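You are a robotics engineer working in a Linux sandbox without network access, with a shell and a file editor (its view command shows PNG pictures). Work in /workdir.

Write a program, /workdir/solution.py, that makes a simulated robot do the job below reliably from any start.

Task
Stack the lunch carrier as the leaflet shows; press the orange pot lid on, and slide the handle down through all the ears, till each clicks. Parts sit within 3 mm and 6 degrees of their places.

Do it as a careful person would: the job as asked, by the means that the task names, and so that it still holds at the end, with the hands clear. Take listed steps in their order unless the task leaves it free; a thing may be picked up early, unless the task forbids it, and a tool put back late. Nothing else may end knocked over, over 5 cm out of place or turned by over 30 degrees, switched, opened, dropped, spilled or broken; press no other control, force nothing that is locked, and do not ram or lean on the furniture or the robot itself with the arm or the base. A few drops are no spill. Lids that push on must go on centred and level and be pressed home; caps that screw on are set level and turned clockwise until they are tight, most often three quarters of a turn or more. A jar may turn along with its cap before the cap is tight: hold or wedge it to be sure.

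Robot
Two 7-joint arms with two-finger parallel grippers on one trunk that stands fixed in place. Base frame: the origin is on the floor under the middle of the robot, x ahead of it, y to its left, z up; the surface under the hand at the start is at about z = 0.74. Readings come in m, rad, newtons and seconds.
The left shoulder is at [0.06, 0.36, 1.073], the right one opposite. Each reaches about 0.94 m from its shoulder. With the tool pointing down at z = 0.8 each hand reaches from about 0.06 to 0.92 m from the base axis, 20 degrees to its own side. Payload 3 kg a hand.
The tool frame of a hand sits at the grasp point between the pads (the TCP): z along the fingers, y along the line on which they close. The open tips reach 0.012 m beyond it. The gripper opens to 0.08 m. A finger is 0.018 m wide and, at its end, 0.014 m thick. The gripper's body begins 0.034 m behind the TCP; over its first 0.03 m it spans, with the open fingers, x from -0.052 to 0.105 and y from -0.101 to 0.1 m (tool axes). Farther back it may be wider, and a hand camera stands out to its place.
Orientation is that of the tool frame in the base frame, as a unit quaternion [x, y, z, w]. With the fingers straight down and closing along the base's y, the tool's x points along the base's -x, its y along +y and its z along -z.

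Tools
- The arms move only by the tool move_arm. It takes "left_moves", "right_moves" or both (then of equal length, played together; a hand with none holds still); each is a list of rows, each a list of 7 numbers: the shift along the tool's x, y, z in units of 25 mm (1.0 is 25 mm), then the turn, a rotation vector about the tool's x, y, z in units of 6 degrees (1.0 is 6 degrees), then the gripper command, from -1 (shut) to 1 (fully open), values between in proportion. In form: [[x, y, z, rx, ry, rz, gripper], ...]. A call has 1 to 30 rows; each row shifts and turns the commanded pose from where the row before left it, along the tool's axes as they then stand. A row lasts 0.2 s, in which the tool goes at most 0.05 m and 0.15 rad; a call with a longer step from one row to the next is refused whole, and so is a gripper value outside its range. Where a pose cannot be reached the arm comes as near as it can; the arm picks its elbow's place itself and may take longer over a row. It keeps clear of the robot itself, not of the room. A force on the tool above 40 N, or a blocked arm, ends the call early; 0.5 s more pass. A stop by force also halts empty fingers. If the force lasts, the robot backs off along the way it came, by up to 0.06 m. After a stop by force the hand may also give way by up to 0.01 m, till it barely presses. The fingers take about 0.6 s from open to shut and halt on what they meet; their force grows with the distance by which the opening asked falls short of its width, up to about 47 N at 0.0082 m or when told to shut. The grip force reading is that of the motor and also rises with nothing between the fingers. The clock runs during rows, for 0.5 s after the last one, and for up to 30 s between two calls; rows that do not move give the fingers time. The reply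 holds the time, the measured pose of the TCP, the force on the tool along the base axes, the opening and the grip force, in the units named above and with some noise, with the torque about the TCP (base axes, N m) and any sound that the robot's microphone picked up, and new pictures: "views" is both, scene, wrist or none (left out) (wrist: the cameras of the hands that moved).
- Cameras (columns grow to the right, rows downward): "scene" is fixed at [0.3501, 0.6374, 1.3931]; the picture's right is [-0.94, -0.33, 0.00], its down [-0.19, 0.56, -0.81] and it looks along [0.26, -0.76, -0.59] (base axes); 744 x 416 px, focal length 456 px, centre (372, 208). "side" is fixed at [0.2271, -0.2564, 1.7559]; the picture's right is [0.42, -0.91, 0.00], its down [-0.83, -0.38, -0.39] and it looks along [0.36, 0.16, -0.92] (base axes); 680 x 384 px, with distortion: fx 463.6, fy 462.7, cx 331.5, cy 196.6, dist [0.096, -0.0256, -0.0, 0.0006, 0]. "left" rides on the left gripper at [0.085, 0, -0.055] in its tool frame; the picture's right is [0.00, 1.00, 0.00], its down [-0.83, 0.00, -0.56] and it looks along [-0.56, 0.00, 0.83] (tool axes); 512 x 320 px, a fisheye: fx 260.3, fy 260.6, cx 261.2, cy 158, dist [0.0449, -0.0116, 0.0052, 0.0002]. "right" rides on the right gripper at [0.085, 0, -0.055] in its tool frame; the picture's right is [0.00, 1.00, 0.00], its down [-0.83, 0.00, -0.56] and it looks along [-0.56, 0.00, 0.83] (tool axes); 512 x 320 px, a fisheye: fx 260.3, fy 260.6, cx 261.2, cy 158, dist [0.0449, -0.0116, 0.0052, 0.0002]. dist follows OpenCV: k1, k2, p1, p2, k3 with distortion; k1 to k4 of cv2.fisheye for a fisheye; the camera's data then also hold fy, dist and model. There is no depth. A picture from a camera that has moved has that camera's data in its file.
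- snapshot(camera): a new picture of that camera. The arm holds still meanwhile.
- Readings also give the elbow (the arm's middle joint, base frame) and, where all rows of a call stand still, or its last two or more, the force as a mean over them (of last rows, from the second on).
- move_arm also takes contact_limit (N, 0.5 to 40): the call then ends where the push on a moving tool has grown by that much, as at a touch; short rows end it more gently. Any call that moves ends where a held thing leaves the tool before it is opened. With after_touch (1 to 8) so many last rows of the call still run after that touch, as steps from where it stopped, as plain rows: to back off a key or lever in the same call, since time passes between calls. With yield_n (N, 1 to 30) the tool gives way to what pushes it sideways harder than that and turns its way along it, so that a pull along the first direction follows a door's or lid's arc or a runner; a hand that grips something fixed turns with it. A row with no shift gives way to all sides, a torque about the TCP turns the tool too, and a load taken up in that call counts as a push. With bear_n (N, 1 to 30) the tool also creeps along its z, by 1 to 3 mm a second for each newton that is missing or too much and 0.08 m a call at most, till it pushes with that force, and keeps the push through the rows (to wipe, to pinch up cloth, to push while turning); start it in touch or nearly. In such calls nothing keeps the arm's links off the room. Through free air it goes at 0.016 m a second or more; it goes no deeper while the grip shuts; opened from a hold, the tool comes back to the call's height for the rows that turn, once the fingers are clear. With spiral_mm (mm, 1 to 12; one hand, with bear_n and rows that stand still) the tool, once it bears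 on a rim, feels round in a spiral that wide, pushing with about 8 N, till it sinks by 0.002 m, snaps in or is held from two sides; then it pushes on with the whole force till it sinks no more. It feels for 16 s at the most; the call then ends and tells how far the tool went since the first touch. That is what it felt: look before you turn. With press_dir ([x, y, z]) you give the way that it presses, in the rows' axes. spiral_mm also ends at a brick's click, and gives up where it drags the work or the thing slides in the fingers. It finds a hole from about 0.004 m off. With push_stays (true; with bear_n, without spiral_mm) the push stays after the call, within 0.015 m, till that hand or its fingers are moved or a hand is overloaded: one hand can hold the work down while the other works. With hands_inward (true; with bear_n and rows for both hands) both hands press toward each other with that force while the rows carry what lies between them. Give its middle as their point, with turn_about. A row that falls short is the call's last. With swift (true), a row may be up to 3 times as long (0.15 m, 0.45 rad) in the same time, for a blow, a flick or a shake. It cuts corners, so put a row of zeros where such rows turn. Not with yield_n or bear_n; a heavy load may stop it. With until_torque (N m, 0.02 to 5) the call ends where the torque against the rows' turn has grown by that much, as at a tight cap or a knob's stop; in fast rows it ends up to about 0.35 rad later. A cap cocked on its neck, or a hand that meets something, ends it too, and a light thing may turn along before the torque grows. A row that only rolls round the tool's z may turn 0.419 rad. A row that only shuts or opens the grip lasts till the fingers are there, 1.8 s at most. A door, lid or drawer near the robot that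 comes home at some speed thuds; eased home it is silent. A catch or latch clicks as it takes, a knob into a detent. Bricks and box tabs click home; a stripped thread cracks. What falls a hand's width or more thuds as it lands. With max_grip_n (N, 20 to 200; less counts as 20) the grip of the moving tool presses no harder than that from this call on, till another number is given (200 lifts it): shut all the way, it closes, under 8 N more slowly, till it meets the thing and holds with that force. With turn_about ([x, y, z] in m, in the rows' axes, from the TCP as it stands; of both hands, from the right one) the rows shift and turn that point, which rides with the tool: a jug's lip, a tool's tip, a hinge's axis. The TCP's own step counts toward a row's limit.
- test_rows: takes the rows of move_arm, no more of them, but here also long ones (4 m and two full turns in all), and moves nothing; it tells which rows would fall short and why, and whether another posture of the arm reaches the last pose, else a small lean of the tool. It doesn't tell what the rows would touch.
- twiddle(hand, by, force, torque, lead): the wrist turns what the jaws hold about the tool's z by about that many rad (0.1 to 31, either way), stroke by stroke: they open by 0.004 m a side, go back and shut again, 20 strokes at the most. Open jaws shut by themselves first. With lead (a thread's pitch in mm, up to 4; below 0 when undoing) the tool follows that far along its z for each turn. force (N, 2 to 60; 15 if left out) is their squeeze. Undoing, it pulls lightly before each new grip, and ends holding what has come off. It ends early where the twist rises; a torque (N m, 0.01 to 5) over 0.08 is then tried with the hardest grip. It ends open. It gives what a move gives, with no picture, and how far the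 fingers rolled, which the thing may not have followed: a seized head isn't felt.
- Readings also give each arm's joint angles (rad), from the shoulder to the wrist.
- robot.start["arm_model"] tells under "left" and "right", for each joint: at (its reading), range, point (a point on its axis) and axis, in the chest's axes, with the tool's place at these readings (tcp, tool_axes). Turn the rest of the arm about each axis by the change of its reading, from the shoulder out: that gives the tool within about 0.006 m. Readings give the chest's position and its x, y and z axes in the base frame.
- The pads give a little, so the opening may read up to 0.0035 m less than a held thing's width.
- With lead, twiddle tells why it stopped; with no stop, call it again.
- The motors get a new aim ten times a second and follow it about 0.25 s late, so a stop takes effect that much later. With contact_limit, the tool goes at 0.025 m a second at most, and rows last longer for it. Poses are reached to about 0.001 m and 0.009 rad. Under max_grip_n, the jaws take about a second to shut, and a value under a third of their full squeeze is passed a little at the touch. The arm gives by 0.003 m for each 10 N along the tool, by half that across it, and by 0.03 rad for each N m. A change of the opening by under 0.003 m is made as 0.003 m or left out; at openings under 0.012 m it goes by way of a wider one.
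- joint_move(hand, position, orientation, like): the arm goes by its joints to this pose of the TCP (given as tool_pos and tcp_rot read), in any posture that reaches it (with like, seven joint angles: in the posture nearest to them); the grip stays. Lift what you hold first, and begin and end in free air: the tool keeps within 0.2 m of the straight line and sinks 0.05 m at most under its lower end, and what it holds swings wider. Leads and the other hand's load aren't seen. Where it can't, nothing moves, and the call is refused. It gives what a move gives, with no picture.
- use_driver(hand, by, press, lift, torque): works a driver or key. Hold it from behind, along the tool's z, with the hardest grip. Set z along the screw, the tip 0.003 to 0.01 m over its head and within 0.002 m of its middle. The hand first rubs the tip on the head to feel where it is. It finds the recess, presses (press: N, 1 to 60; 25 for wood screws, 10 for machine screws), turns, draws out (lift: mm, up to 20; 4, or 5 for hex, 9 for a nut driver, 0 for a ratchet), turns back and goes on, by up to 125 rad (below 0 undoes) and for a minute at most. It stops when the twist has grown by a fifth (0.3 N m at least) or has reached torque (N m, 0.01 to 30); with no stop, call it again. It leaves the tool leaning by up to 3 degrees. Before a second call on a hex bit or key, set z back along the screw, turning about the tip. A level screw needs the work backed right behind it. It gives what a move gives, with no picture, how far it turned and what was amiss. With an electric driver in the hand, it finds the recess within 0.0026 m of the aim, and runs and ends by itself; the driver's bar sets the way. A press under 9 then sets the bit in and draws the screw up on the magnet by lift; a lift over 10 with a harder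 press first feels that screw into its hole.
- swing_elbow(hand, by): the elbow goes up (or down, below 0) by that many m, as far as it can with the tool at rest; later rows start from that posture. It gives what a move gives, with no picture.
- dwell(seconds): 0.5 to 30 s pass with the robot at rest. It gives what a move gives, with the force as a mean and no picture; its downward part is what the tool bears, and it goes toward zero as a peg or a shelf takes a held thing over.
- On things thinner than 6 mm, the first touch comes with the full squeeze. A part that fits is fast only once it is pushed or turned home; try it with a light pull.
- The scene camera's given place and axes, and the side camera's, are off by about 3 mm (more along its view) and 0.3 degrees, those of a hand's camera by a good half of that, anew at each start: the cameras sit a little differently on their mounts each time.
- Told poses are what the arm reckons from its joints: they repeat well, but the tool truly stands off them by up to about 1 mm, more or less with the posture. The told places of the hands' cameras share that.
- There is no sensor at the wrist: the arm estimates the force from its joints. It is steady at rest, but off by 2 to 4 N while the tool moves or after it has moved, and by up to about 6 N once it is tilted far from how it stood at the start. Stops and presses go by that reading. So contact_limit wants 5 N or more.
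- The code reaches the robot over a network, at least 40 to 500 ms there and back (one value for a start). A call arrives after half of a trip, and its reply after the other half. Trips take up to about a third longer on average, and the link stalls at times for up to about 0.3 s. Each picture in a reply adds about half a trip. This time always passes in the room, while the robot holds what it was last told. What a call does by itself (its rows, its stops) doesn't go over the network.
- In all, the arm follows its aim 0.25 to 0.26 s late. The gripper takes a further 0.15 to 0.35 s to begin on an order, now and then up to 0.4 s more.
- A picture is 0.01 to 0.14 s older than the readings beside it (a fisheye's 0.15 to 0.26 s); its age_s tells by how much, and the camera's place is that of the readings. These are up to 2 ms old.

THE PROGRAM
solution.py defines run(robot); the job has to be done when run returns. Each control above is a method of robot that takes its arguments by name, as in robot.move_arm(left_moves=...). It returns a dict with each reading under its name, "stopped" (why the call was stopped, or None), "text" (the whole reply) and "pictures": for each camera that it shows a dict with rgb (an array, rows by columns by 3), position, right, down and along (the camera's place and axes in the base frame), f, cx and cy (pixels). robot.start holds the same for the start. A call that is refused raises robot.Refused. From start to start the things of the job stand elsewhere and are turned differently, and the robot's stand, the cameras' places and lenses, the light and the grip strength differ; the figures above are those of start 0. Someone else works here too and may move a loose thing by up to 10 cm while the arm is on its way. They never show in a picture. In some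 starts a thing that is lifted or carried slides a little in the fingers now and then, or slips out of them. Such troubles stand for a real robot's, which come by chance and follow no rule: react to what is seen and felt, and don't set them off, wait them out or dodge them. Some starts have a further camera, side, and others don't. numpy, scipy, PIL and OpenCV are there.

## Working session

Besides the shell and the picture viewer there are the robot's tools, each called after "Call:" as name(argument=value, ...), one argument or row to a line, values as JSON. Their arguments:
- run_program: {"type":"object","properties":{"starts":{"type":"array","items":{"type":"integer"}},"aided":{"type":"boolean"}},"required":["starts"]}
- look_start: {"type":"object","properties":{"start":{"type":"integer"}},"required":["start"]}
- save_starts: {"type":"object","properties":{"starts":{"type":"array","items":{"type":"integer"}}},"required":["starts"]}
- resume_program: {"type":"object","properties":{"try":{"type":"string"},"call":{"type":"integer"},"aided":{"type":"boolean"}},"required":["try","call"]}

Start 0 reads:
time: 0.0
left_tool_pos: [0.4804, 0.068, 1.0191]
left_tcp_rot: [0.0, 1.0, 0.0, 0.001]
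left_ft_force: [0.0, 0.0, 0.1]
left_ft_torque: [0.01, 0.0, 0.01]
left_opening: 0.08
left_grasp_force: 0.0
left_joint angles: [0.51, -0.045, 0.098, 2.265, 0.003, 0.922, 0.604]
left_elbow: [0.1149, 0.3199, 1.3919]
right_tool_pos: [0.4997, -0.4339, 1.0504]
right_tcp_rot: [0.0, 1.0, 0.0, 0.0]
right_ft_force: [-0.1, 0.0, 0.0]
right_ft_torque: [-0.01, 0.0, 0.0]
right_opening: 0.08
right_grasp_force: 0.0
right_joint angles: [-0.171, -0.281, 0.005, 2.433, 0.002, 0.99, -0.168]
right_elbow: [0.052, -0.3581, 1.399]
chest position: [0.0, -0.0001, 1.0728]
chest axes: [[1.0, 0.0, 0.0], [0.0, 1.0, 0.0], [0.0, 0.0, 1.0]]
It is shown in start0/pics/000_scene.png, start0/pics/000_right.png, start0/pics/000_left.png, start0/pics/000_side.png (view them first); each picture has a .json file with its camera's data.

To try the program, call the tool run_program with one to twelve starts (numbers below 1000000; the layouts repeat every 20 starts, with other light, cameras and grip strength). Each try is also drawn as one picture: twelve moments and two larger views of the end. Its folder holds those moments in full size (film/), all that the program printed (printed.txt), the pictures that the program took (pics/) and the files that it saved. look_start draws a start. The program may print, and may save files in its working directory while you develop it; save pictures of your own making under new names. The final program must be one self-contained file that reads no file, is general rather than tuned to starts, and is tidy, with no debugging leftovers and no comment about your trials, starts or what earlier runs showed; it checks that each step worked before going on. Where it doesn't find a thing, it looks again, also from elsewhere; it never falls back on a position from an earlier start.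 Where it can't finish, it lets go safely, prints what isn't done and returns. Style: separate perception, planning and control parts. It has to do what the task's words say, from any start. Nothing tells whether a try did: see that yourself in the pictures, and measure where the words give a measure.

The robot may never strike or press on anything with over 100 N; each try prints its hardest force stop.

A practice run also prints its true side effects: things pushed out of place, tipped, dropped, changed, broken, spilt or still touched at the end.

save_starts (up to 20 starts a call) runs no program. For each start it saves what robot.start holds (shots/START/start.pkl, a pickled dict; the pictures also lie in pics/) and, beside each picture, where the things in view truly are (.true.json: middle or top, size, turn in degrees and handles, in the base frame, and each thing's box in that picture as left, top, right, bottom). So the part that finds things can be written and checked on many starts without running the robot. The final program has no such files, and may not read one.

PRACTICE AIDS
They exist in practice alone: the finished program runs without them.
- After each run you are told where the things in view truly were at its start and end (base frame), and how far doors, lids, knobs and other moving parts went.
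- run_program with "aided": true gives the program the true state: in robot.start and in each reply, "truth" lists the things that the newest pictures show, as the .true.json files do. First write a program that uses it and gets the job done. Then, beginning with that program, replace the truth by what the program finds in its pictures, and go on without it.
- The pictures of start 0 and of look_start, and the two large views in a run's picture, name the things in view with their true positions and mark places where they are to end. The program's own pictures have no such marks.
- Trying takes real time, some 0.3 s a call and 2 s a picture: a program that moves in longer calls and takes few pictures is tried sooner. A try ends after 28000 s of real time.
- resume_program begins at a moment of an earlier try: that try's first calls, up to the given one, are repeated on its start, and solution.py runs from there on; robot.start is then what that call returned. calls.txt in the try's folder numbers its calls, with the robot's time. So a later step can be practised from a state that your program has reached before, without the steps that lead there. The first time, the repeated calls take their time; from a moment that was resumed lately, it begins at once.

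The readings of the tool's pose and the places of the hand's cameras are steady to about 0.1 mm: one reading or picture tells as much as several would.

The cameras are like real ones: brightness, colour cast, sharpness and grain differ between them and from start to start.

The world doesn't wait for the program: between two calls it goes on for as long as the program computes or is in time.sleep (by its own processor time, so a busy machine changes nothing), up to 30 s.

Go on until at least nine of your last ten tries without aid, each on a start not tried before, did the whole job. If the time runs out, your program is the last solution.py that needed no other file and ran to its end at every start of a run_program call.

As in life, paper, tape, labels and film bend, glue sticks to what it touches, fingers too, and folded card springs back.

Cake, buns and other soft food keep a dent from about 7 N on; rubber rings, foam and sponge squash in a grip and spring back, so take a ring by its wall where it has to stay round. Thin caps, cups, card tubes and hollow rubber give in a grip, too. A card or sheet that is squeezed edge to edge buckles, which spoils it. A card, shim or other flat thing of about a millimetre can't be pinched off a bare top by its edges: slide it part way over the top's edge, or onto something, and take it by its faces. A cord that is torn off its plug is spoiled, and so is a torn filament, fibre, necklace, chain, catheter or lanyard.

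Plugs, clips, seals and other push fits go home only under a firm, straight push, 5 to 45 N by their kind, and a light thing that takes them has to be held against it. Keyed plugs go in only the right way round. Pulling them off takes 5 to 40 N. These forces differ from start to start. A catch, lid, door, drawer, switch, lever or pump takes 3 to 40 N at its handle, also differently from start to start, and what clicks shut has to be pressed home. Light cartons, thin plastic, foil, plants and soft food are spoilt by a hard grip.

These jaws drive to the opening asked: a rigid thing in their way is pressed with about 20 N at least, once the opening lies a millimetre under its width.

```bash
cd /workdir; ls -laR . | head -50; for f in start0/pics/*.json; do echo $f; cat $f; echo; done; nproc; python3 -V
```

```text
.:
total 16
drwxr-xr-x  4 agent agent 4096 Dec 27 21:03 .
drwxr-xr-x 22 root  root  4096 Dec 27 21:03 ..
drwxr-xr-x  2 agent agent 4096 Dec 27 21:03 pics
drwxr-xr-x  3 agent agent 4096 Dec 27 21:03 start0

./pics:
total 8
drwxr-xr-x 2 agent agent 4096 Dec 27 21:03 .
drwxr-xr-x 4 agent agent 4096 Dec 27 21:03 ..

./start0:
total 12
drwxr-xr-x 3 agent agent 4096 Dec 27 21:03 .
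drwxr-xr-x 4 agent agent 4096 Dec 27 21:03 ..
drwxr-xr-x 2 agent agent 4096 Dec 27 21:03 pics

./start0/pics:
total 1336
drwxr-xr-x 2 agent agent   4096 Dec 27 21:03 .
drwxr-xr-x 3 agent agent   4096 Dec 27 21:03 ..
-rw-r--r-- 1 agent agent    269 Jan  1  1970 000_left.json
-rw-r--r-- 1 agent agent 246627 Jan  1  1970 000_left.png
-rw-r--r-- 1 agent agent    274 Jan  1  1970 000_right.json
-rw-r--r-- 1 agent agent 224280 Jan  1  1970 000_right.png
-rw-r--r-- 1 agent agent    197 Jan  1  1970 000_scene.json
-rw-r--r-- 1 agent agent 485837 Jan  1  1970 000_scene.png
-rw-r--r-- 1 agent agent    273 Jan  1  1970 000_side.json
-rw-r--r-- 1 agent agent 379473 Jan  1  1970 000_side.png
start0/pics/000_left.json
{"position": [0.3958, 0.0691, 1.0746], "right": [0.0003, 1.0, 0.0006], "down": [0.827, -0.0006, 0.5622], "along": [0.5622, 0.0004, -0.827], "f": 260.3, "cx": 261.2, "cy": 158.0, "fy": 260.6, "dist": [0.0449, -0.0116, 0.0052, 0.0002], "model": "fisheye", "age_s": 0.165}
start0/pics/000_right.json
{"position": [0.4147, -0.4335, 1.1055], "right": [0.0004, 1.0, -0.0002], "down": [0.8281, -0.0002, 0.5607], "along": [0.5607, -0.0004, -0.8281], "f": 260.3, "cx": 261.2, "cy": 158.0, "fy": 260.6, "dist": [0.0449, -0.0116, 0.0052, 0.0002], "model": "fisheye", "age_s": 0.224}
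start0/pics/000_scene.json
{"position": [0.3501, 0.6374, 1.3931], "right": [-0.945, -0.327, 0.0], "down": [-0.1928, 0.5571, -0.8077], "along": [0.2642, -0.7633, -0.5895], "f": 456.2, "cx": 372.0, "cy": 208.0, "age_s": 0.047}
start0/pics/000_side.json
{"position": [0.2271, -0.2564, 1.7559], "right": [0.4185, -0.9082, 0.0], "down": [-0.8347, -0.3847, -0.394], "along": [0.3579, 0.1649, -0.9191], "f": 463.6, "cx": 331.5, "cy": 196.6, "fy": 462.7, "dist": [0.096, -0.0256, -0.0, 0.0006, 0], "model": "radial", "age_s": 0.045}
2
Python 3.13.15
```

View /workdir/start0/pics/000_scene.png

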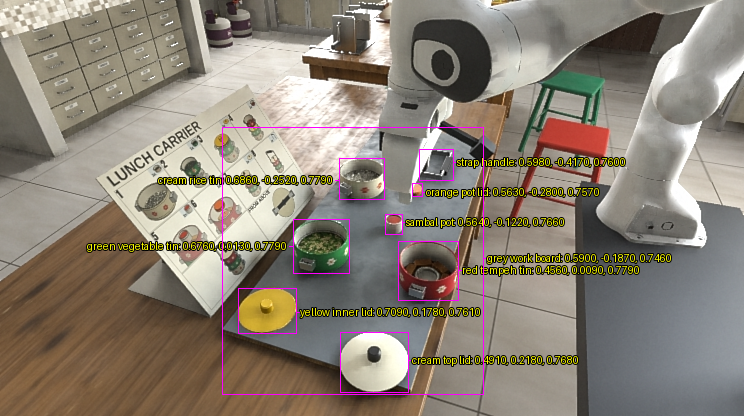

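View /workdir/start0/pics/000_side.png

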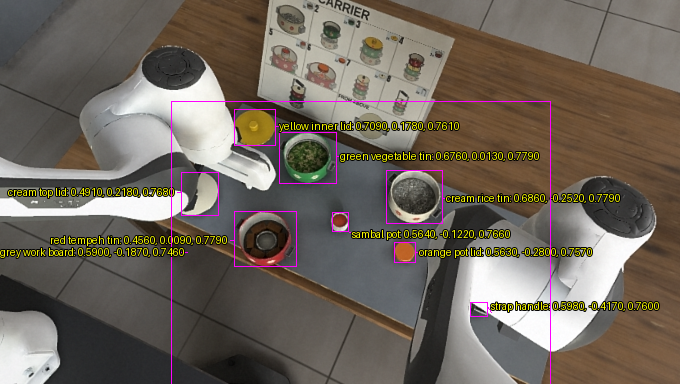

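View /workdir/start0/pics/000_left.png

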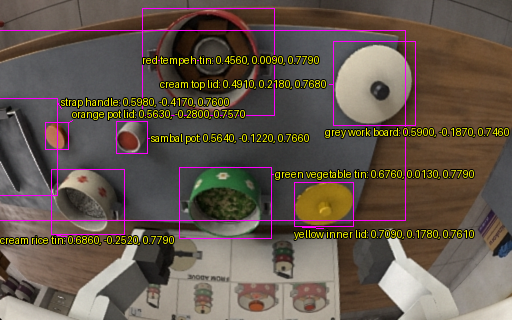

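View /workdir/start0/pics/000_right.png

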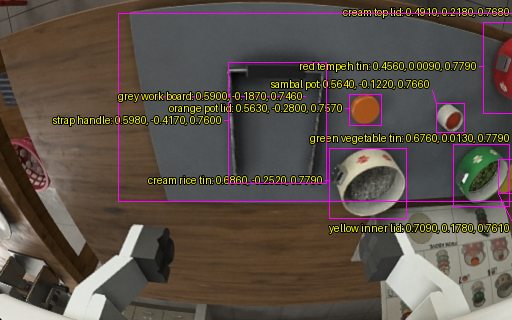

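Call:
save_starts(
  starts=[0,1,2,3,4,5,6,7,8,9,10,11,12,13,14,15,16,17,18,19],
)

```text
shots/0: start.pkl, pics/000_scene.true.json, pics/000_right.true.json, pics/000_left.true.json, pics/000_side.true.json
shots/1: start.pkl, pics/000_scene.true.json, pics/000_right.true.json, pics/000_left.true.json, pics/000_side.true.json
shots/2: start.pkl, pics/000_scene.true.json, pics/000_right.true.json, pics/000_left.true.json, pics/000_side.true.json
shots/3: start.pkl, pics/000_scene.true.json, pics/000_right.true.json, pics/000_left.true.json, pics/000_side.true.json
shots/4: start.pkl, pics/000_scene.true.json, pics/000_right.true.json, pics/000_left.true.json, pics/000_side.true.json
shots/5: start.pkl, pics/000_scene.true.json, pics/000_right.true.json, pics/000_left.true.json, pics/000_side.true.json
shots/6: start.pkl, pics/000_scene.true.json, pics/000_right.true.json, pics/000_left.true.json, pics/000_side.true.json
shots/7: start.pkl, pics/000_scene.true.json, pics/000_right.true.json, pics/000_left.true.json, pics/000_side.true.json
shots/8: start.pkl, pics/000_scene.true.json, pics/000_right.true.json, pics/000_left.true.json, pics/000_side.true.json
shots/9: start.pkl, pics/000_scene.true.json, pics/000_right.true.json, pics/000_left.true.json, pics/000_side.true.json
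shots/10: start.pkl, pics/000_scene.true.json, pics/000_right.true.json, pics/000_left.true.json, pics/000_side.true.json
shots/11: start.pkl, pics/000_scene.true.json, pics/000_right.true.json, pics/000_left.true.json, pics/000_side.true.json
shots/12: start.pkl, pics/000_scene.true.json, pics/000_right.true.json, pics/000_left.true.json, pics/000_side.true.json
shots/13: start.pkl, pics/000_scene.true.json, pics/000_right.true.json, pics/000_left.true.json, pics/000_side.true.json
shots/14: start.pkl, pics/000_scene.true.json, pics/000_right.true.json, pics/000_left.true.json, pics/000_side.true.json
shots/15: start.pkl, pics/000_scene.true.json, pics/000_right.true.json, pics/000_left.true.json, pics/000_side.true.json
shots/16: start.pkl, pics/000_scene.true.json, pics/000_right.true.json, pics/000_left.true.json, pics/000_side.true.json
shots/17: start.pkl, pics/000_scene.true.json, pics/000_right.true.json, pics/000_left.true.json, pics/000_side.true.json
shots/18: start.pkl, pics/000_scene.true.json, pics/000_right.true.json, pics/000_left.true.json, pics/000_side.true.json
shots/19: start.pkl, pics/000_scene.true.json, pics/000_right.true.json, pics/000_left.true.json, pics/000_side.true.json
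```

```bash
cd /workdir; ls shots/0 shots/0/pics; cat shots/0/pics/000_scene.true.json; echo; python3 -c "
import pickle
s=pickle.load(open('shots/0/start.pkl','rb'))
for k,v in s.items():
    if k=='pictures':
        for c,p in v.items(): print(c,{a:(b if a!='rgb' else b.shape) for a,b in p.items()})
    else: print(k,v)
"; python3 -c "
import cv2,scipy,numpy;print(cv2.__version__,scipy.__version__,numpy.__version__)"; pip list 2>/dev/null; free -g
```

```text
shots/0:
pics
start.pkl

shots/0/pics:
000_left.json
000_left.png
000_left.true.json
000_right.json
000_right.png
000_right.true.json
000_scene.json
000_scene.png
000_scene.true.json
000_side.json
000_side.png
000_side.true.json
{"time_s": 0.0, "things": [{"name": "cream rice tin", "centre": [0.686, -0.252, 0.779], "size": [0.141, 0.11, 0.054], "yaw": 72.0, "tilt": 0, "foot_top_z": [0.752, 0.806], "box": [339, 158, 384, 199]}, {"name": "green vegetable tin", "centre": [0.676, 0.013, 0.779], "size": [0.141, 0.11, 0.054], "yaw": -90.0, "tilt": 0, "foot_top_z": [0.752, 0.806], "box": [293, 219, 349, 273]}, {"name": "yellow inner lid", "centre": [0.709, 0.178, 0.761], "size": [0.103, 0.103, 0.019], "yaw": -18.0, "tilt": 0, "foot_top_z": [0.752, 0.771], "box": [238, 288, 296, 333]}, {"name": "red tempeh tin", "centre": [0.456, 0.009, 0.779], "size": [0.141, 0.11, 0.054], "yaw": 86.0, "tilt": 0, "foot_top_z": [0.752, 0.806], "box": [398, 241, 458, 300]}, {"name": "sambal pot", "centre": [0.564, -0.122, 0.766], "size": [0.038, 0.038, 0.028], "yaw": 119.0, "tilt": 0, "foot_top_z": [0.752, 0.78], "box": [385, 214, 402, 234]}, {"name": "cream top lid", "centre": [0.491, 0.218, 0.768], "size": [0.11, 0.11, 0.033], "yaw": 180.0, "tilt": 0, "foot_top_z": [0.752, 0.785], "box": [340, 332, 408, 392]}, {"name": "orange pot lid",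 "centre": [0.563, -0.28, 0.757], "size": [0.044, 0.044, 0.011], "yaw": 32.0, "tilt": 0, "foot_top_z": [0.752, 0.763], "box": [412, 183, 422, 196]}, {"name": "strap handle", "centre": [0.598, -0.417, 0.76], "size": [0.128, 0.015, 0.201], "yaw": -90.0, "tilt": 90, "foot_top_z": [0.752, 0.767], "box": [419, 149, 453, 180]}, {"name": "grey work board", "centre": [0.59, -0.187, 0.746], "size": [0.86, 0.34, 0.012], "yaw": -90.0, "tilt": 0, "foot_top_z": [0.74, 0.752], "box": [222, 127, 483, 394]}]}
stopped None
text time: 0.0
left_tool_pos: [0.4804, 0.068, 1.0191]
left_tcp_rot: [0.0, 1.0, 0.0, 0.001]
left_ft_force: [0.0, 0.0, 0.1]
left_ft_torque: [0.01, 0.0, 0.01]
left_opening: 0.08
left_grasp_force: 0.0
left_joint angles: [0.51, -0.045, 0.098, 2.265, 0.003, 0.922, 0.604]
left_elbow: [0.1149, 0.3199, 1.3919]
right_tool_pos: [0.4997, -0.4339, 1.0504]
right_tcp_rot: [0.0, 1.0, 0.0, 0.0]
right_ft_force: [-0.1, 0.0, 0.0]
right_ft_torque: [-0.01, 0.0, 0.0]
right_opening: 0.08
right_grasp_force: 0.0
right_joint angles: [-0.171, -0.281, 0.005, 2.433, 0.002, 0.99, -0.168]
right_elbow: [0.052, -0.3581, 1.399]
chest position: [0.0, -0.0001, 1.0728]
chest axes: [[1.0, 0.0, 0.0], [0.0, 1.0, 0.0], [0.0, 0.0, 1.0]]
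time 0.0
left_tool_pos [0.4804, 0.068, 1.0191]
left_tcp_rot [0.0, 1.0, 0.0, 0.001]
left_ft_force [0.0, 0.0, 0.1]
left_ft_torque [0.01, 0.0, 0.01]
left_opening 0.08
left_grasp_force 0.0
left_joint angles [0.51, -0.045, 0.098, 2.265, 0.003, 0.922, 0.604]
left_elbow [0.1149, 0.3199, 1.3919]
right_tool_pos [0.4997, -0.4339, 1.0504]
right_tcp_rot [0.0, 1.0, 0.0, 0.0]
right_ft_force [-0.1, 0.0, 0.0]
right_ft_torque [-0.01, 0.0, 0.0]
right_opening 0.08
right_grasp_force 0.0
right_joint angles [-0.171, -0.281, 0.005, 2.433, 0.002, 0.99, -0.168]
right_elbow [0.052, -0.3581, 1.399]
chest position [0.0, -0.0001, 1.0728]
chest axes [[1.0, 0.0, 0.0], [0.0, 1.0, 0.0], [0.0, 0.0, 1.0]]
scene {'position': array([0.3501, 0.6374, 1.3931]), 'right': array([-0.945, -0.327,  0.   ]), 'down': array([-0.1928,  0.5571, -0.8077]), 'along': array([ 0.2642, -0.7633, -0.5895]), 'f': 456.2, 'cx': 372.0, 'cy': 208.0, 'age_s': 0.047, 'rgb': (416, 744, 3)}
right {'position': array([ 0.4147, -0.4335,  1.1055]), 'right': array([ 4.e-04,  1.e+00, -2.e-04]), 'down': array([ 8.281e-01, -2.000e-04,  5.607e-01]), 'along': array([ 5.607e-01, -4.000e-04, -8.281e-01]), 'f': 260.3, 'cx': 261.2, 'cy': 158.0, 'fy': 260.6, 'dist': array([ 0.0449, -0.0116,  0.0052,  0.0002]), 'model': 'fisheye', 'age_s': 0.224, 'rgb': (320, 512, 3)}
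left {'position': array([0.3958, 0.0691, 1.0746]), 'right': array([3.e-04, 1.e+00, 6.e-04]), 'down': array([ 8.270e-01, -6.000e-04,  5.622e-01]), 'along': array([ 5.622e-01,  4.000e-04, -8.270e-01]), 'f': 260.3, 'cx': 261.2, 'cy': 158.0, 'fy': 260.6, 'dist': array([ 0.0449, -0.0116,  0.0052,  0.0002]), 'model': 'fisheye', 'age_s': 0.165, 'rgb': (320, 512, 3)}
side {'position': array([ 0.2271, -0.2564,  1.7559]), 'right': array([ 0.4185, -0.9082,  0.    ]), 'down': array([-0.8347, -0.3847, -0.394 ]), 'along': array([ 0.3579,  0.1649, -0.9191]), 'f': 463.6, 'cx': 331.5, 'cy': 196.6, 'fy': 462.7, 'dist': array([ 0.096 , -0.0256, -0.    ,  0.0006,  0.    ]), 'model': 'radial', 'age_s': 0.045, 'rgb': (384, 680, 3)}
arm_model {'left': {'at': [0.50876, -0.04555, 0.09774, 2.26474, 0.00419, 0.92153, 0.60388], 'range': [[-2.86234, 2.86234], [-1.72788, 1.72788], [-2.86234, 2.86234], [0.10472, 3.03687], [-2.86234, 2.86234], [-0.57596, 3.12414], [-3.64774, 2.07694]], 'point': [[0.06, 0.36, 0.0], [0.06, 0.36, 0.0], [0.0474, 0.367, 0.3157], [0.1152, 0.32, 0.3194], [0.408, 0.1178, 0.1532], [0.408, 0.1178, 0.1532], [0.4805, 0.0679, 0.0462]], 'axis': [[0.0, 0.0, -1.0], [0.4872, 0.8733, 0.0], [0.0397, -0.0222, -0.999], [0.5699, 0.8217, 0.0044], [-0.6564, 0.452, 0.6041], [0.5679, 0.8231, 0.0011], [-0.0011, -0.0006, 1.0]], 'slides': [False, False, False, False, False, False, False], 'tcp': [0.4806, 0.068, -0.0538], 'tool_axes': [[-1.0, 0.0001, -0.0011], [0.0001, 1.0, 0.0006], [0.0011, 0.0006, -1.0]]}, 'right': {'at': [-0.17139, -0.28065, 0.00436, 2.43334, 0.0014, 0.9896, -0.16773], 'range': [[-2.86234, 2.86234], [-1.72788, 1.72788], [-2.86234, 2.86234], [0.10472, 3.03687], [-2.86234, 2.86234], [-0.57596, 3.12414], [-3.64774, 2.07694]], 'point': [[0.06, -0.36, 0.0], [0.06, -0.36, 0.0], [-0.0262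, -0.3451, 0.3036], [0.0519, -0.3582, 0.3265], [0.4129, -0.4193, 0.1844], [0.4129, -0.4193, 0.1844], [0.4996, -0.434, 0.0773]], 'axis': [[0.0, 0.0, 1.0], [0.1705, 0.9854, 0.0], [-0.2729, 0.0472, 0.9609], [0.1664, 0.9861, -0.0012], [0.8237, -0.1397, -0.5495], [0.1671, 0.9859, 0.0], [-0.0006, 0.0001, -1.0]], 'slides': [False, False, False, False, False, False, False], 'tcp': [0.4996, -0.434, -0.0227], 'tool_axes': [[-1.0, 0.0003, 0.0006], [0.0003, 1.0, 0.0001], [-0.0006, 0.0001, -1.0]]}}
4.12.0 1.16.1 2.3.5
               total        used        free      shared  buff/cache   available
Mem:               3           0           3           0           0           3
Swap:              0           0           0
```

```bash
cd /workdir; mkdir -p tmp; cat > tools_a.py <<'E'
import pickle,json,numpy as np,cv2
from PIL import Image
rows=[]
for i in range(20):
    s=pickle.load(open(f'shots/{i}/start.pkl','rb'))
    t={}
    for c in ['scene','side','left','right']:
        try:
            for th in json.load(open(f'shots/{i}/pics/000_{c}.true.json'))['things']: t[th['name']]=th
        except FileNotFoundError: pass
    print('start',i, s['left_tool_pos'], s['right_tool_pos'], s['chest position'],[k for k in ['scene','side','left','right'] if k in s], s['scene']['position'], s['scene']['rgb'].shape, s['left']['f'],s['left']['rgb'].shape, s['left'].get('model'))
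    for n,th in t.items(): print('   ',n,th['centre'],th['size'],th['yaw'],th['tilt'],th['foot_top_z'], {k:v for k,v in th.items() if k not in('name','centre','size','yaw','tilt','foot_top_z','box')} or '')
E
python3 tools_a.py; python3 -c "
import pickle
s=pickle.load(open('shots/0/start.pkl','rb'))
print(s.keys())"
```

```text
dict_keys(['stopped', 'text', 'time', 'left_tool_pos', 'left_tcp_rot', 'left_ft_force', 'left_ft_torque', 'left_opening', 'left_grasp_force', 'left_joint angles', 'left_elbow', 'right_tool_pos', 'right_tcp_rot', 'right_ft_force', 'right_ft_torque', 'right_opening', 'right_grasp_force', 'right_joint angles', 'right_elbow', 'chest position', 'chest axes', 'pictures', 'arm_model'])Traceback (most recent call last):
  File "/workdir/tools_a.py", line 11, in <module>
    print('start',i, s['left_tool_pos'], s['right_tool_pos'], s['chest position'],[k for k in ['scene','side','left','right'] if k in s], s['scene']['position'], s['scene']['rgb'].shape, s['left']['f'],s['left']['rgb'].shape, s['left'].get('model'))
                                                                                                                                          ~^^^^^^^^^
KeyError: 'scene'
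```

```bash
cd /workdir; sed -i "s/    print('start',i,.*/    P=s['pictures']; print('start',i, s['left_tool_pos'], s['right_tool_pos'], s['chest position'],list(P), P['scene']['position'], P['scene']['rgb'].shape, P['left']['f'],P['left']['rgb'].shape, P['left'].get('model'))/" tools_a.py; python3 tools_a.py
```

```text
start 0 [0.4804, 0.068, 1.0191] [0.4997, -0.4339, 1.0504] [0.0, -0.0001, 1.0728] ['scene', 'right', 'left', 'side'] [0.3501 0.6374 1.3931] (416, 744, 3) 260.3 (320, 512, 3) fisheye
    cream rice tin [0.686, -0.252, 0.779] [0.141, 0.11, 0.054] 72.0 0 [0.752, 0.806] 
    green vegetable tin [0.676, 0.013, 0.779] [0.141, 0.11, 0.054] -90.0 0 [0.752, 0.806] 
    yellow inner lid [0.709, 0.178, 0.761] [0.103, 0.103, 0.019] -18.0 0 [0.752, 0.771] 
    red tempeh tin [0.456, 0.009, 0.779] [0.141, 0.11, 0.054] 86.0 0 [0.752, 0.806] 
    sambal pot [0.564, -0.122, 0.766] [0.038, 0.038, 0.028] 119.0 0 [0.752, 0.78] 
    cream top lid [0.491, 0.218, 0.768] [0.11, 0.11, 0.033] 180.0 0 [0.752, 0.785] 
    orange pot lid [0.563, -0.28, 0.757] [0.044, 0.044, 0.011] 32.0 0 [0.752, 0.763] 
    strap handle [0.598, -0.417, 0.76] [0.128, 0.015, 0.201] -90.0 90 [0.752, 0.767] 
    grey work board [0.59, -0.187, 0.746] [0.86, 0.34, 0.012] -90.0 0 [0.74, 0.752] 
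start 1 [0.6004, 0.2279, 1.0379] [0.6157, -0.3102, 1.0719] [-0.0, -0.0, 1.0729] ['scene', 'right', 'left', 'side'] [0.0388 0.614  1.3772] (416, 744, 3) 260.3 (320, 512, 3) fisheye
    cream rice tin [0.656, -0.118, 0.779] [0.141, 0.11, 0.054] -10.0 0 [0.752, 0.806] 
    green vegetable tin [0.646, 0.122, 0.779] [0.141, 0.11, 0.054] -90.0 0 [0.752, 0.806] 
    yellow inner lid [0.647, 0.277, 0.761] [0.103, 0.103, 0.019] -90.0 0 [0.752, 0.771] 
    red tempeh tin [0.468, 0.104, 0.779] [0.141, 0.11, 0.054] -95.0 0 [0.752, 0.806] 
    sambal pot [0.531, -0.029, 0.766] [0.038, 0.038, 0.028] 118.0 0 [0.752, 0.78] 
    cream top lid [0.442, 0.287, 0.768] [0.11, 0.11, 0.033] 143.0 0 [0.752, 0.785] 
    orange pot lid [0.492, -0.159, 0.757] [0.044, 0.044, 0.011] 143.0 0 [0.752, 0.763] 
    strap handle [0.569, -0.308, 0.76] [0.128, 0.015, 0.201] -90.0 90 [0.752, 0.767] 
    lunch carrier leaflet [0.911, 0.154, 0.873] [0.42, 0.193, 0.265] -94.0 0 [0.74, 1.005] 
    grey work board [0.56, -0.078, 0.746] [0.86, 0.34, 0.012] -90.0 0 [0.74, 0.752] 
start 2 [0.4094, 0.0326, 1.1072] [0.417, -0.3308, 1.0597] [0.0001, 0.0, 1.0729] ['scene', 'right', 'left', 'side'] [1.0201 0.5552 1.807 ] (416, 744, 3) 260.3 (320, 512, 3) fisheye
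    cream rice tin [0.544, -0.288, 0.779] [0.141, 0.11, 0.054] 88.0 0 [0.752, 0.806] 
    green vegetable tin [0.577, -0.019, 0.779] [0.141, 0.11, 0.054] -91.0 0 [0.752, 0.806] 
    yellow inner lid [0.578, 0.136, 0.761] [0.103, 0.103, 0.019] -91.0 0 [0.752, 0.771] 
    red tempeh tin [0.372, 0.012, 0.779] [0.141, 0.11, 0.054] -167.0 0 [0.752, 0.806] 
    sambal pot [0.418, -0.168, 0.766] [0.038, 0.038, 0.028] -55.0 0 [0.752, 0.78] 
    cream top lid [0.352, 0.191, 0.768] [0.11, 0.11, 0.033] -30.0 0 [0.752, 0.785] 
    orange pot lid [0.423, -0.262, 0.757] [0.044, 0.044, 0.011] 34.0 0 [0.752, 0.763] 
    strap handle [0.497, -0.449, 0.76] [0.128, 0.015, 0.201] -91.0 90 [0.752, 0.767] 
    grey work board [0.49, -0.219, 0.746] [0.86, 0.34, 0.012] -91.0 0 [0.74, 0.752] 
start 3 [0.407, 0.0535, 1.0865] [0.5337, -0.4106, 1.0649] [0.0, 0.0001, 1.073] ['scene', 'right', 'left', 'side'] [0.3576 0.6131 1.4888] (416, 744, 3) 260.3 (320, 512, 3) fisheye
    cream rice tin [0.59, -0.18, 0.779] [0.141, 0.11, 0.054] -90.0 0 [0.752, 0.806] 
    green vegetable tin [0.635, 0.02, 0.779] [0.141, 0.11, 0.054] -90.0 0 [0.752, 0.806] 
    yellow inner lid [0.635, 0.175, 0.761] [0.103, 0.103, 0.019] -90.0 0 [0.752, 0.771] 
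    red tempeh tin [0.472, 0.0, 0.779] [0.141, 0.11, 0.054] 93.0 0 [0.752, 0.806] 
    sambal pot [0.491, -0.111, 0.766] [0.038, 0.038, 0.028] -107.0 0 [0.752, 0.78] 
    cream top lid [0.47, 0.26, 0.767] [0.11, 0.11, 0.033] -115.0 12 [0.735, 0.799] 
    orange pot lid [0.492, -0.23, 0.757] [0.044, 0.044, 0.011] 135.0 0 [0.752, 0.763] 
    strap handle [0.56, -0.41, 0.76] [0.128, 0.015, 0.201] -90.0 90 [0.752, 0.767] 
    grey work board [0.55, -0.18, 0.746] [0.86, 0.34, 0.012] -90.0 0 [0.74, 0.752] 
start 4 [0.6492, 0.2179, 1.0904] [0.5626, -0.3382, 1.0] [0.0001, -0.0, 1.0728] ['scene', 'right', 'left', 'side'] [ 1.0944 -0.3346  1.5848] (416, 744, 3) 260.3 (320, 512, 3) fisheye
    cream rice tin [0.768, -0.093, 0.779] [0.141, 0.11, 0.054] 93.0 0 [0.752, 0.806] 
    green vegetable tin [0.737, 0.117, 0.779] [0.141, 0.11, 0.054] -90.0 0 [0.752, 0.806] 
    yellow inner lid [0.774, 0.288, 0.761] [0.103, 0.103, 0.019] -6.0 0 [0.752, 0.771] 
    red tempeh tin [0.527, 0.07, 0.779] [0.141, 0.11, 0.054] -171.0 0 [0.752, 0.806] 
    sambal pot [0.561, -0.08, 0.766] [0.038, 0.038, 0.028] 161.0 0 [0.752, 0.78] 
    cream top lid [0.563, 0.332, 0.768] [0.11, 0.11, 0.033] -40.0 0 [0.752, 0.785] 
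    orange pot lid [0.57, -0.173, 0.757] [0.044, 0.044, 0.011] 54.0 0 [0.752, 0.763] 
    strap handle [0.662, -0.313, 0.76] [0.128, 0.015, 0.201] -90.0 90 [0.752, 0.767] 
    grey work board [0.652, -0.083, 0.746] [0.86, 0.34, 0.012] -90.0 0 [0.74, 0.752] 
    lunch carrier leaflet [0.981, 0.167, 0.873] [0.42, 0.193, 0.265] -82.0 0 [0.74, 1.005] 
start 5 [0.6349, 0.2529, 1.0841] [0.6563, -0.1987, 1.0578] [0.0001, 0.0001, 1.0729] ['scene', 'right', 'left', 'side'] [0.0392 0.9407 1.545 ] (416, 744, 3) 260.3 (320, 512, 3) fisheye
    cream rice tin [0.742, -0.05, 0.779] [0.141, 0.11, 0.054] -89.0 0 [0.752, 0.806] 
    green vegetable tin [0.783, 0.15, 0.779] [0.141, 0.11, 0.054] -89.0 0 [0.752, 0.806] 
    yellow inner lid [0.781, 0.305, 0.761] [0.103, 0.103, 0.019] -89.0 0 [0.752, 0.771] 
    red tempeh tin [0.623, 0.148, 0.779] [0.141, 0.11, 0.054] -89.0 0 [0.752, 0.806] 
    sambal pot [0.63, 0.008, 0.766] [0.038, 0.038, 0.028] -39.0 0 [0.752, 0.78] 
    cream top lid [0.593, 0.32, 0.768] [0.11, 0.11, 0.033] 7.0 0 [0.752, 0.785] 
    orange pot lid [0.646, -0.128, 0.757] [0.044, 0.044, 0.011] -22.0 0 [0.752, 0.763] 
    strap handle [0.715, -0.281, 0.76] [0.128, 0.015, 0.201] -89.0 90 [0.752, 0.767] 
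    grey work board [0.702, -0.051, 0.746] [0.86, 0.34, 0.012] -89.0 0 [0.74, 0.752] 
    lunch carrier leaflet [1.004, 0.22, 0.873] [0.42, 0.193, 0.265] -88.0 0 [0.74, 1.005] 
start 6 [0.5848, 0.11, 1.0398] [0.4742, -0.2904, 1.0479] [0.0002, 0.0001, 1.073] ['scene', 'right', 'left', 'side'] [0.1678 0.9116 1.6004] (416, 744, 3) 260.3 (320, 512, 3) fisheye
    cream rice tin [0.71, -0.149, 0.779] [0.141, 0.11, 0.054] 99.0 0 [0.752, 0.806] 
    green vegetable tin [0.679, 0.015, 0.779] [0.141, 0.11, 0.054] -89.0 0 [0.752, 0.806] 
    yellow inner lid [0.676, 0.17, 0.761] [0.103, 0.103, 0.019] -89.0 0 [0.752, 0.771] 
    red tempeh tin [0.519, 0.012, 0.779] [0.141, 0.11, 0.054] -89.0 0 [0.752, 0.806] 
    sambal pot [0.493, -0.111, 0.766] [0.038, 0.038, 0.028] -61.0 0 [0.752, 0.78] 
    cream top lid [0.536, 0.233, 0.768] [0.11, 0.11, 0.033] 99.0 0 [0.752, 0.785] 
    orange pot lid [0.587, -0.239, 0.757] [0.044, 0.044, 0.011] 140.0 0 [0.752, 0.763] 
    strap handle [0.613, -0.416, 0.76] [0.128, 0.015, 0.201] -89.0 90 [0.752, 0.767] 
    grey work board [0.598, -0.186, 0.746] [0.86, 0.34, 0.012] -89.0 0 [0.74, 0.752] 
    lunch carrier leaflet [0.956, 0.05, 0.873] [0.42, 0.193, 0.265] -99.0 0 [0.74, 1.005] 
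start 7 [0.5181, 0.1898, 1.083] [0.5136, -0.2398, 1.0874] [0.0001, -0.0001, 1.073] ['scene', 'right', 'left', 'side'] [0.1835 0.7539 1.369 ] (416, 744, 3) 260.3 (320, 512, 3) fisheye
    cream rice tin [0.609, -0.093, 0.779] [0.141, 0.11, 0.054] 117.0 0 [0.752, 0.806] 
    green vegetable tin [0.585, 0.12, 0.779] [0.141, 0.11, 0.054] -90.0 0 [0.752, 0.806] 
    yellow inner lid [0.606, 0.294, 0.761] [0.103, 0.103, 0.019] 34.0 0 [0.752, 0.771] 
    red tempeh tin [0.406, 0.115, 0.779] [0.141, 0.11, 0.054] 8.0 0 [0.752, 0.806] 
    sambal pot [0.409, -0.023, 0.766] [0.038, 0.038, 0.028] -7.0 0 [0.752, 0.78] 
    cream top lid [0.408, 0.325, 0.768] [0.11, 0.11, 0.033] -153.0 0 [0.752, 0.785] 
    orange pot lid [0.44, -0.149, 0.757] [0.044, 0.044, 0.011] -166.0 0 [0.752, 0.763] 
    strap handle [0.51, -0.31, 0.76] [0.128, 0.015, 0.201] -90.0 90 [0.752, 0.767] 
    grey work board [0.5, -0.08, 0.746] [0.86, 0.34, 0.012] -90.0 0 [0.74, 0.752] 
    lunch carrier leaflet [0.869, 0.15, 0.873] [0.42, 0.193, 0.265] -94.0 0 [0.74, 1.005] 
start 8 [0.5461, 0.1623, 1.1003] [0.4736, -0.2037, 1.0112] [0.0001, -0.0001, 1.073] ['scene', 'right', 'left', 'side'] [ 0.8542 -0.4268  1.6696] (416, 744, 3) 260.3 (320, 512, 3) fisheye
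    cream rice tin [0.659, -0.145, 0.779] [0.141, 0.11, 0.054] 174.0 0 [0.752, 0.806] 
    green vegetable tin [0.635, 0.121, 0.779] [0.141, 0.11, 0.054] -91.0 0 [0.752, 0.806] 
    yellow inner lid [0.637, 0.276, 0.761] [0.103, 0.103, 0.019] -91.0 0 [0.752, 0.771] 
    red tempeh tin [0.437, 0.055, 0.779] [0.141, 0.11, 0.054] 7.0 0 [0.752, 0.806] 
    sambal pot [0.449, -0.047, 0.766] [0.038, 0.038, 0.028] -91.0 0 [0.752, 0.78] 
    cream top lid [0.46, 0.297, 0.768] [0.11, 0.11, 0.033] -167.0 0 [0.752, 0.785] 
    orange pot lid [0.471, -0.132, 0.757] [0.044, 0.044, 0.011] 61.0 0 [0.752, 0.763] 
    strap handle [0.556, -0.308, 0.76] [0.128, 0.015, 0.201] -91.0 90 [0.752, 0.767] 
    grey work board [0.548, -0.078, 0.746] [0.86, 0.34, 0.012] -91.0 0 [0.74, 0.752] 
    lunch carrier leaflet [0.899, 0.141, 0.873] [0.42, 0.193, 0.265] -97.0 0 [0.74, 1.005] 
start 9 [0.6547, 0.0414, 1.1043] [0.4839, -0.3682, 1.0574] [0.0001, 0.0, 1.0731] ['scene', 'right', 'left', 'side'] [0.419  0.6233 1.4317] (416, 744, 3) 260.3 (320, 512, 3) fisheye
    cream rice tin [0.602, -0.276, 0.779] [0.141, 0.11, 0.054] -105.0 0 [0.752, 0.806] 
    green vegetable tin [0.635, -0.03, 0.779] [0.141, 0.11, 0.054] -90.0 0 [0.752, 0.806] 
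    yellow inner lid [0.669, 0.13, 0.761] [0.103, 0.103, 0.019] 119.0 0 [0.752, 0.771] 
    red tempeh tin [0.441, -0.054, 0.779] [0.141, 0.11, 0.054] 135.0 0 [0.752, 0.806] 
    sambal pot [0.45, -0.2, 0.766] [0.038, 0.038, 0.028] -90.0 0 [0.752, 0.78] 
    cream top lid [0.456, 0.194, 0.768] [0.11, 0.11, 0.033] -9.0 0 [0.752, 0.785] 
    orange pot lid [0.45, -0.29, 0.757] [0.044, 0.044, 0.011] -90.0 0 [0.752, 0.763] 
    strap handle [0.56, -0.46, 0.76] [0.128, 0.015, 0.201] -90.0 90 [0.752, 0.767] 
    grey work board [0.55, -0.23, 0.746] [0.86, 0.34, 0.012] -90.0 0 [0.74, 0.752] 
    lunch carrier leaflet [0.881, 0.018, 0.873] [0.42, 0.193, 0.265] -96.0 0 [0.74, 1.005] 
start 10 [0.5117, 0.2297, 1.0451] [0.4875, -0.2507, 1.0459] [-0.0001, 0.0001, 1.0731] ['scene', 'right', 'left', 'side'] [0.0738 0.6877 1.4334] (416, 744, 3) 260.3 (320, 512, 3) fisheye
    cream rice tin [0.551, -0.11, 0.779] [0.141, 0.11, 0.054] -85.0 0 [0.752, 0.806] 
    green vegetable tin [0.583, 0.139, 0.779] [0.141, 0.11, 0.054] -90.0 0 [0.752, 0.806] 
    yellow inner lid [0.582, 0.294, 0.761] [0.103, 0.103, 0.019] -90.0 0 [0.752, 0.771] 
    red tempeh tin [0.423, 0.138, 0.779] [0.141, 0.11, 0.054] -90.0 0 [0.752, 0.806] 
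    sambal pot [0.431, 0.007, 0.766] [0.038, 0.038, 0.028] -171.0 0 [0.752, 0.78] 
    cream top lid [0.397, 0.31, 0.768] [0.11, 0.11, 0.033] -136.0 0 [0.752, 0.785] 
    orange pot lid [0.398, -0.122, 0.757] [0.044, 0.044, 0.011] -90.0 0 [0.752, 0.763] 
    strap handle [0.508, -0.292, 0.76] [0.128, 0.015, 0.201] -90.0 90 [0.752, 0.767] 
    grey work board [0.498, -0.062, 0.746] [0.86, 0.34, 0.012] -90.0 0 [0.74, 0.752] 
    lunch carrier leaflet [0.816, 0.185, 0.873] [0.42, 0.193, 0.265] -94.0 0 [0.74, 1.005] 
start 11 [0.6358, 0.1894, 1.0648] [0.4465, -0.2908, 1.0412] [-0.0001, -0.0001, 1.073] ['scene', 'right', 'left', 'side'] [ 1.121  -0.1248  1.6067] (416, 744, 3) 260.3 (320, 512, 3) fisheye
    cream rice tin [0.668, -0.164, 0.779] [0.141, 0.11, 0.054] -89.0 0 [0.752, 0.806] 
    green vegetable tin [0.633, 0.107, 0.779] [0.141, 0.11, 0.054] -90.0 0 [0.752, 0.806] 
    yellow inner lid [0.633, 0.262, 0.761] [0.103, 0.103, 0.019] -90.0 0 [0.752, 0.771] 
    red tempeh tin [0.449, 0.061, 0.779] [0.141, 0.11, 0.054] 84.0 0 [0.752, 0.806] 
    sambal pot [0.445, -0.05, 0.766] [0.038, 0.038, 0.028] -76.0 0 [0.752, 0.78] 
    cream top lid [0.491, 0.291, 0.768] [0.11, 0.11, 0.033] 47.0 0 [0.752, 0.785] 
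    orange pot lid [0.485, -0.166, 0.757] [0.044, 0.044, 0.011] -132.0 0 [0.752, 0.763] 
    strap handle [0.555, -0.323, 0.76] [0.128, 0.015, 0.201] -90.0 90 [0.752, 0.767] 
    lunch carrier leaflet [0.91, 0.163, 0.873] [0.42, 0.193, 0.265] -89.0 0 [0.74, 1.005] 
    grey work board [0.547, -0.093, 0.746] [0.86, 0.34, 0.012] -90.0 0 [0.74, 0.752] 
start 12 [0.406, 0.0613, 1.0701] [0.4957, -0.3108, 1.0962] [0.0001, -0.0001, 1.073] ['scene', 'right', 'left', 'side'] [ 0.9498 -0.2291  1.6437] (416, 744, 3) 260.3 (320, 512, 3) fisheye
    cream rice tin [0.542, -0.201, 0.779] [0.141, 0.11, 0.054] -176.0 0 [0.752, 0.806] 
    green vegetable tin [0.585, 0.02, 0.779] [0.141, 0.11, 0.054] -90.0 0 [0.752, 0.806] 
    yellow inner lid [0.585, 0.175, 0.761] [0.103, 0.103, 0.019] -90.0 0 [0.752, 0.771] 
    red tempeh tin [0.393, -0.005, 0.779] [0.141, 0.11, 0.054] -26.0 0 [0.752, 0.806] 
    sambal pot [0.428, -0.15, 0.766] [0.038, 0.038, 0.028] -172.0 0 [0.752, 0.78] 
    cream top lid [0.358, 0.243, 0.768] [0.11, 0.11, 0.033] 73.0 0 [0.752, 0.785] 
    orange pot lid [0.421, -0.218, 0.757] [0.044, 0.044, 0.011] 6.0 0 [0.752, 0.763] 
    strap handle [0.51, -0.41, 0.76] [0.128, 0.015, 0.201] -90.0 90 [0.752, 0.767] 
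    grey work board [0.5, -0.18, 0.746] [0.86, 0.34, 0.012] -90.0 0 [0.74, 0.752] 
start 13 [0.6691, 0.1229, 1.0525] [0.4505, -0.3081, 1.0472] [0.0001, 0.0, 1.073] ['scene', 'right', 'left', 'side'] [0.4163 0.6063 1.593 ] (416, 744, 3) 260.3 (320, 512, 3) fisheye
    cream rice tin [0.68, -0.157, 0.779] [0.141, 0.11, 0.054] 107.0 0 [0.752, 0.806] 
    green vegetable tin [0.691, 0.067, 0.779] [0.141, 0.11, 0.054] -90.0 0 [0.752, 0.806] 
    yellow inner lid [0.691, 0.222, 0.761] [0.103, 0.103, 0.019] -90.0 0 [0.752, 0.771] 
    red tempeh tin [0.512, 0.039, 0.779] [0.141, 0.11, 0.054] 148.0 0 [0.752, 0.806] 
    sambal pot [0.505, -0.102, 0.766] [0.038, 0.038, 0.028] -90.0 0 [0.752, 0.78] 
    cream top lid [0.521, 0.282, 0.768] [0.11, 0.11, 0.033] -36.0 0 [0.752, 0.785] 
    orange pot lid [0.521, -0.223, 0.757] [0.044, 0.044, 0.011] -150.0 0 [0.752, 0.763] 
    strap handle [0.614, -0.363, 0.76] [0.128, 0.015, 0.201] -90.0 90 [0.752, 0.767] 
    lunch carrier leaflet [0.896, 0.169, 0.873] [0.42, 0.193, 0.265] -91.0 0 [0.74, 1.005] 
    grey work board [0.605, -0.132, 0.746] [0.86, 0.34, 0.012] -90.0 0 [0.74, 0.752] 
start 14 [0.5801, 0.1118, 1.0036] [0.5649, -0.3243, 1.0835] [-0.0, -0.0001, 1.0729] ['scene', 'right', 'left', 'side'] [ 0.1974 -1.4696  1.7891] (416, 744, 3) 260.3 (320, 512, 3) fisheye
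    cream rice tin [0.752, -0.187, 0.779] [0.141, 0.11, 0.054] -88.0 0 [0.752, 0.806] 
    green vegetable tin [0.727, 0.001, 0.779] [0.141, 0.11, 0.054] -89.0 0 [0.752, 0.806] 
    yellow inner lid [0.759, 0.159, 0.761] [0.103, 0.103, 0.019] -165.0 0 [0.752, 0.771] 
    red tempeh tin [0.54, 0.0, 0.779] [0.141, 0.11, 0.054] -110.0 0 [0.752, 0.806] 
    sambal pot [0.616, -0.205, 0.766] [0.038, 0.038, 0.028] 152.0 0 [0.752, 0.78] 
    cream top lid [0.518, 0.179, 0.768] [0.11, 0.11, 0.033] -67.0 0 [0.752, 0.785] 
    orange pot lid [0.557, -0.272, 0.757] [0.044, 0.044, 0.011] -178.0 0 [0.752, 0.763] 
    strap handle [0.66, -0.43, 0.76] [0.128, 0.015, 0.201] -89.0 90 [0.752, 0.767] 
    grey work board [0.646, -0.2, 0.746] [0.86, 0.34, 0.012] -89.0 0 [0.74, 0.752] 
    lunch carrier leaflet [0.974, 0.051, 0.873] [0.42, 0.193, 0.265] -84.0 0 [0.74, 1.005] 
start 15 [0.4992, 0.1685, 1.022] [0.5284, -0.321, 1.0781] [0.0001, 0.0001, 1.0732] ['scene', 'right', 'left', 'side'] [ 1.0788 -0.3067  1.6306] (416, 744, 3) 260.3 (320, 512, 3) fisheye
    cream rice tin [0.645, -0.121, 0.779] [0.141, 0.11, 0.054] -175.0 0 [0.752, 0.806] 
    green vegetable tin [0.721, 0.06, 0.779] [0.141, 0.11, 0.054] -84.0 0 [0.752, 0.806] 
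    yellow inner lid [0.675, 0.215, 0.761] [0.103, 0.103, 0.019] -88.0 0 [0.752, 0.771] 
    red tempeh tin [0.479, 0.032, 0.779] [0.141, 0.11, 0.054] -93.0 0 [0.752, 0.806] 
    sambal pot [0.527, -0.102, 0.766] [0.038, 0.038, 0.028] 16.0 0 [0.752, 0.78] 
    cream top lid [0.516, 0.232, 0.768] [0.11, 0.11, 0.033] -54.0 0 [0.752, 0.785] 
    orange pot lid [0.503, -0.205, 0.757] [0.044, 0.044, 0.011] -88.0 0 [0.752, 0.763] 
    strap handle [0.618, -0.372, 0.76] [0.128, 0.015, 0.201] -88.0 90 [0.752, 0.767] 
    grey work board [0.601, -0.142, 0.746] [0.86, 0.34, 0.012] -88.0 0 [0.74, 0.752] 
start 16 [0.6244, 0.1504, 1.1048] [0.5195, -0.4263, 1.0111] [-0.0001, -0.0001, 1.0731] ['scene', 'right', 'left', 'side'] [ 1.1082 -0.1889  1.6273] (416, 744, 3) 260.3 (320, 512, 3) fisheye
    cream rice tin [0.674, -0.21, 0.779] [0.141, 0.11, 0.054] -93.0 0 [0.752, 0.806] 
    green vegetable tin [0.643, 0.028, 0.779] [0.141, 0.11, 0.054] -91.0 0 [0.752, 0.806] 
    yellow inner lid [0.646, 0.183, 0.761] [0.103, 0.103, 0.019] -91.0 0 [0.752, 0.771] 
    red tempeh tin [0.501, 0.012, 0.779] [0.141, 0.11, 0.054] -74.0 0 [0.752, 0.806] 
    sambal pot [0.496, -0.144, 0.766] [0.038, 0.038, 0.028] -11.0 0 [0.752, 0.78] 
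    cream top lid [0.446, 0.189, 0.768] [0.11, 0.11, 0.033] -4.0 0 [0.752, 0.785] 
    orange pot lid [0.501, -0.225, 0.757] [0.044, 0.044, 0.011] 93.0 0 [0.752, 0.763] 
    strap handle [0.559, -0.401, 0.76] [0.128, 0.015, 0.201] -91.0 90 [0.752, 0.767] 
    lunch carrier leaflet [0.861, 0.117, 0.873] [0.42, 0.193, 0.265] -88.0 0 [0.74, 1.005] 
    grey work board [0.554, -0.17, 0.746] [0.86, 0.34, 0.012] -91.0 0 [0.74, 0.752] 
start 17 [0.6093, 0.1219, 1.0826] [0.577, -0.3693, 1.0362] [0.0, -0.0001, 1.073] ['scene', 'right', 'left', 'side'] [0.1027 0.8571 1.6239] (416, 744, 3) 260.3 (320, 512, 3) fisheye
    cream rice tin [0.742, -0.134, 0.779] [0.141, 0.11, 0.054] 87.0 0 [0.752, 0.806] 
    green vegetable tin [0.747, 0.024, 0.779] [0.141, 0.11, 0.054] -90.0 0 [0.752, 0.806] 
    yellow inner lid [0.748, 0.179, 0.761] [0.103, 0.103, 0.019] -90.0 0 [0.752, 0.771] 
    red tempeh tin [0.534, -0.015, 0.779] [0.141, 0.11, 0.054] 114.0 0 [0.752, 0.806] 
    sambal pot [0.587, -0.161, 0.766] [0.038, 0.038, 0.028] -50.0 0 [0.752, 0.78] 
    cream top lid [0.524, 0.204, 0.768] [0.11, 0.11, 0.033] 69.0 0 [0.752, 0.785] 
    orange pot lid [0.664, -0.266, 0.757] [0.044, 0.044, 0.011] 63.0 0 [0.752, 0.763] 
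    strap handle [0.671, -0.406, 0.76] [0.128, 0.015, 0.201] -90.0 90 [0.752, 0.767] 
    grey work board [0.662, -0.176, 0.746] [0.86, 0.34, 0.012] -90.0 0 [0.74, 0.752] 
    lunch carrier leaflet [0.961, 0.115, 0.873] [0.42, 0.193, 0.265] -92.0 0 [0.74, 1.005] 
start 18 [0.4076, 0.0502, 1.108] [0.4439, -0.2735, 1.0203] [-0.0001, -0.0001, 1.0729] ['scene', 'right', 'left', 'side'] [0.2145 0.5292 1.5092] (416, 744, 3) 260.3 (320, 512, 3) fisheye
    cream rice tin [0.618, -0.178, 0.779] [0.141, 0.11, 0.054] 91.0 0 [0.752, 0.806] 
    green vegetable tin [0.641, 0.014, 0.779] [0.141, 0.11, 0.054] -178.0 0 [0.752, 0.806] 
    yellow inner lid [0.632, 0.181, 0.761] [0.103, 0.103, 0.019] -90.0 0 [0.752, 0.771] 
    red tempeh tin [0.427, 0.035, 0.779] [0.141, 0.11, 0.054] -19.0 0 [0.752, 0.806] 
    sambal pot [0.504, -0.08, 0.766] [0.038, 0.038, 0.028] -101.0 0 [0.752, 0.78] 
    cream top lid [0.445, 0.221, 0.768] [0.11, 0.11, 0.033] -137.0 0 [0.752, 0.785] 
    orange pot lid [0.495, -0.26, 0.757] [0.044, 0.044, 0.011] 35.0 0 [0.752, 0.763] 
    strap handle [0.556, -0.404, 0.76] [0.128, 0.015, 0.201] -90.0 90 [0.752, 0.767] 
    grey work board [0.547, -0.174, 0.746] [0.86, 0.34, 0.012] -90.0 0 [0.74, 0.752] 
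start 19 [0.584, 0.2797, 1.0908] [0.553, -0.1871, 1.0145] [0.0003, -0.0001, 1.0729] ['scene', 'right', 'left', 'side'] [0.131  1.1845 2.0068] (416, 744, 3) 260.3 (320, 512, 3) fisheye
    cream rice tin [0.64, -0.08, 0.779] [0.141, 0.11, 0.054] -90.0 0 [0.752, 0.806] 
    green vegetable tin [0.68, 0.096, 0.779] [0.141, 0.11, 0.054] -86.0 0 [0.752, 0.806] 
    yellow inner lid [0.685, 0.275, 0.761] [0.103, 0.103, 0.019] -90.0 0 [0.752, 0.771] 
    red tempeh tin [0.463, 0.171, 0.779] [0.141, 0.11, 0.054] -107.0 0 [0.752, 0.806] 
    sambal pot [0.536, -0.046, 0.766] [0.038, 0.038, 0.028] -2.0 0 [0.752, 0.78] 
    cream top lid [0.543, 0.346, 0.768] [0.11, 0.11, 0.033] 157.0 0 [0.752, 0.785] 
    orange pot lid [0.545, -0.14, 0.757] [0.044, 0.044, 0.011] -11.0 0 [0.752, 0.763] 
    strap handle [0.61, -0.31, 0.76] [0.128, 0.015, 0.201] -90.0 90 [0.752, 0.767] 
    grey work board [0.6, -0.08, 0.746] [0.86, 0.34, 0.012] -90.0 0 [0.74, 0.752] 
    lunch carrier leaflet [0.897, 0.166, 0.873] [0.42, 0.193, 0.265] -93.0 0 [0.74, 1.005] 
```

```bash
cd /workdir; cat > tools_b.py <<'E'
import pickle,json,numpy as np,cv2
for cam in ['scene','side']:
  for k in range(0,20,6):
    ims=[]
    for i in range(k,k+6):
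        if i<20:
            s=pickle.load(open(f'shots/{i}/start.pkl','rb'))
            im=s['pictures'][cam]['rgb'][:,:,::-1].copy()
            cv2.putText(im,str(i),(5,25),0,1,(0,0,255),2)
        else: im=np.zeros_like(im)
        ims.append(im)
    cv2.imwrite(f'tmp/{cam}_{k}.png',np.vstack([np.hstack(ims[j:j+2]) for j in (0,2,4)]))
E
python3 tools_b.py
```

```text
(no output)
```

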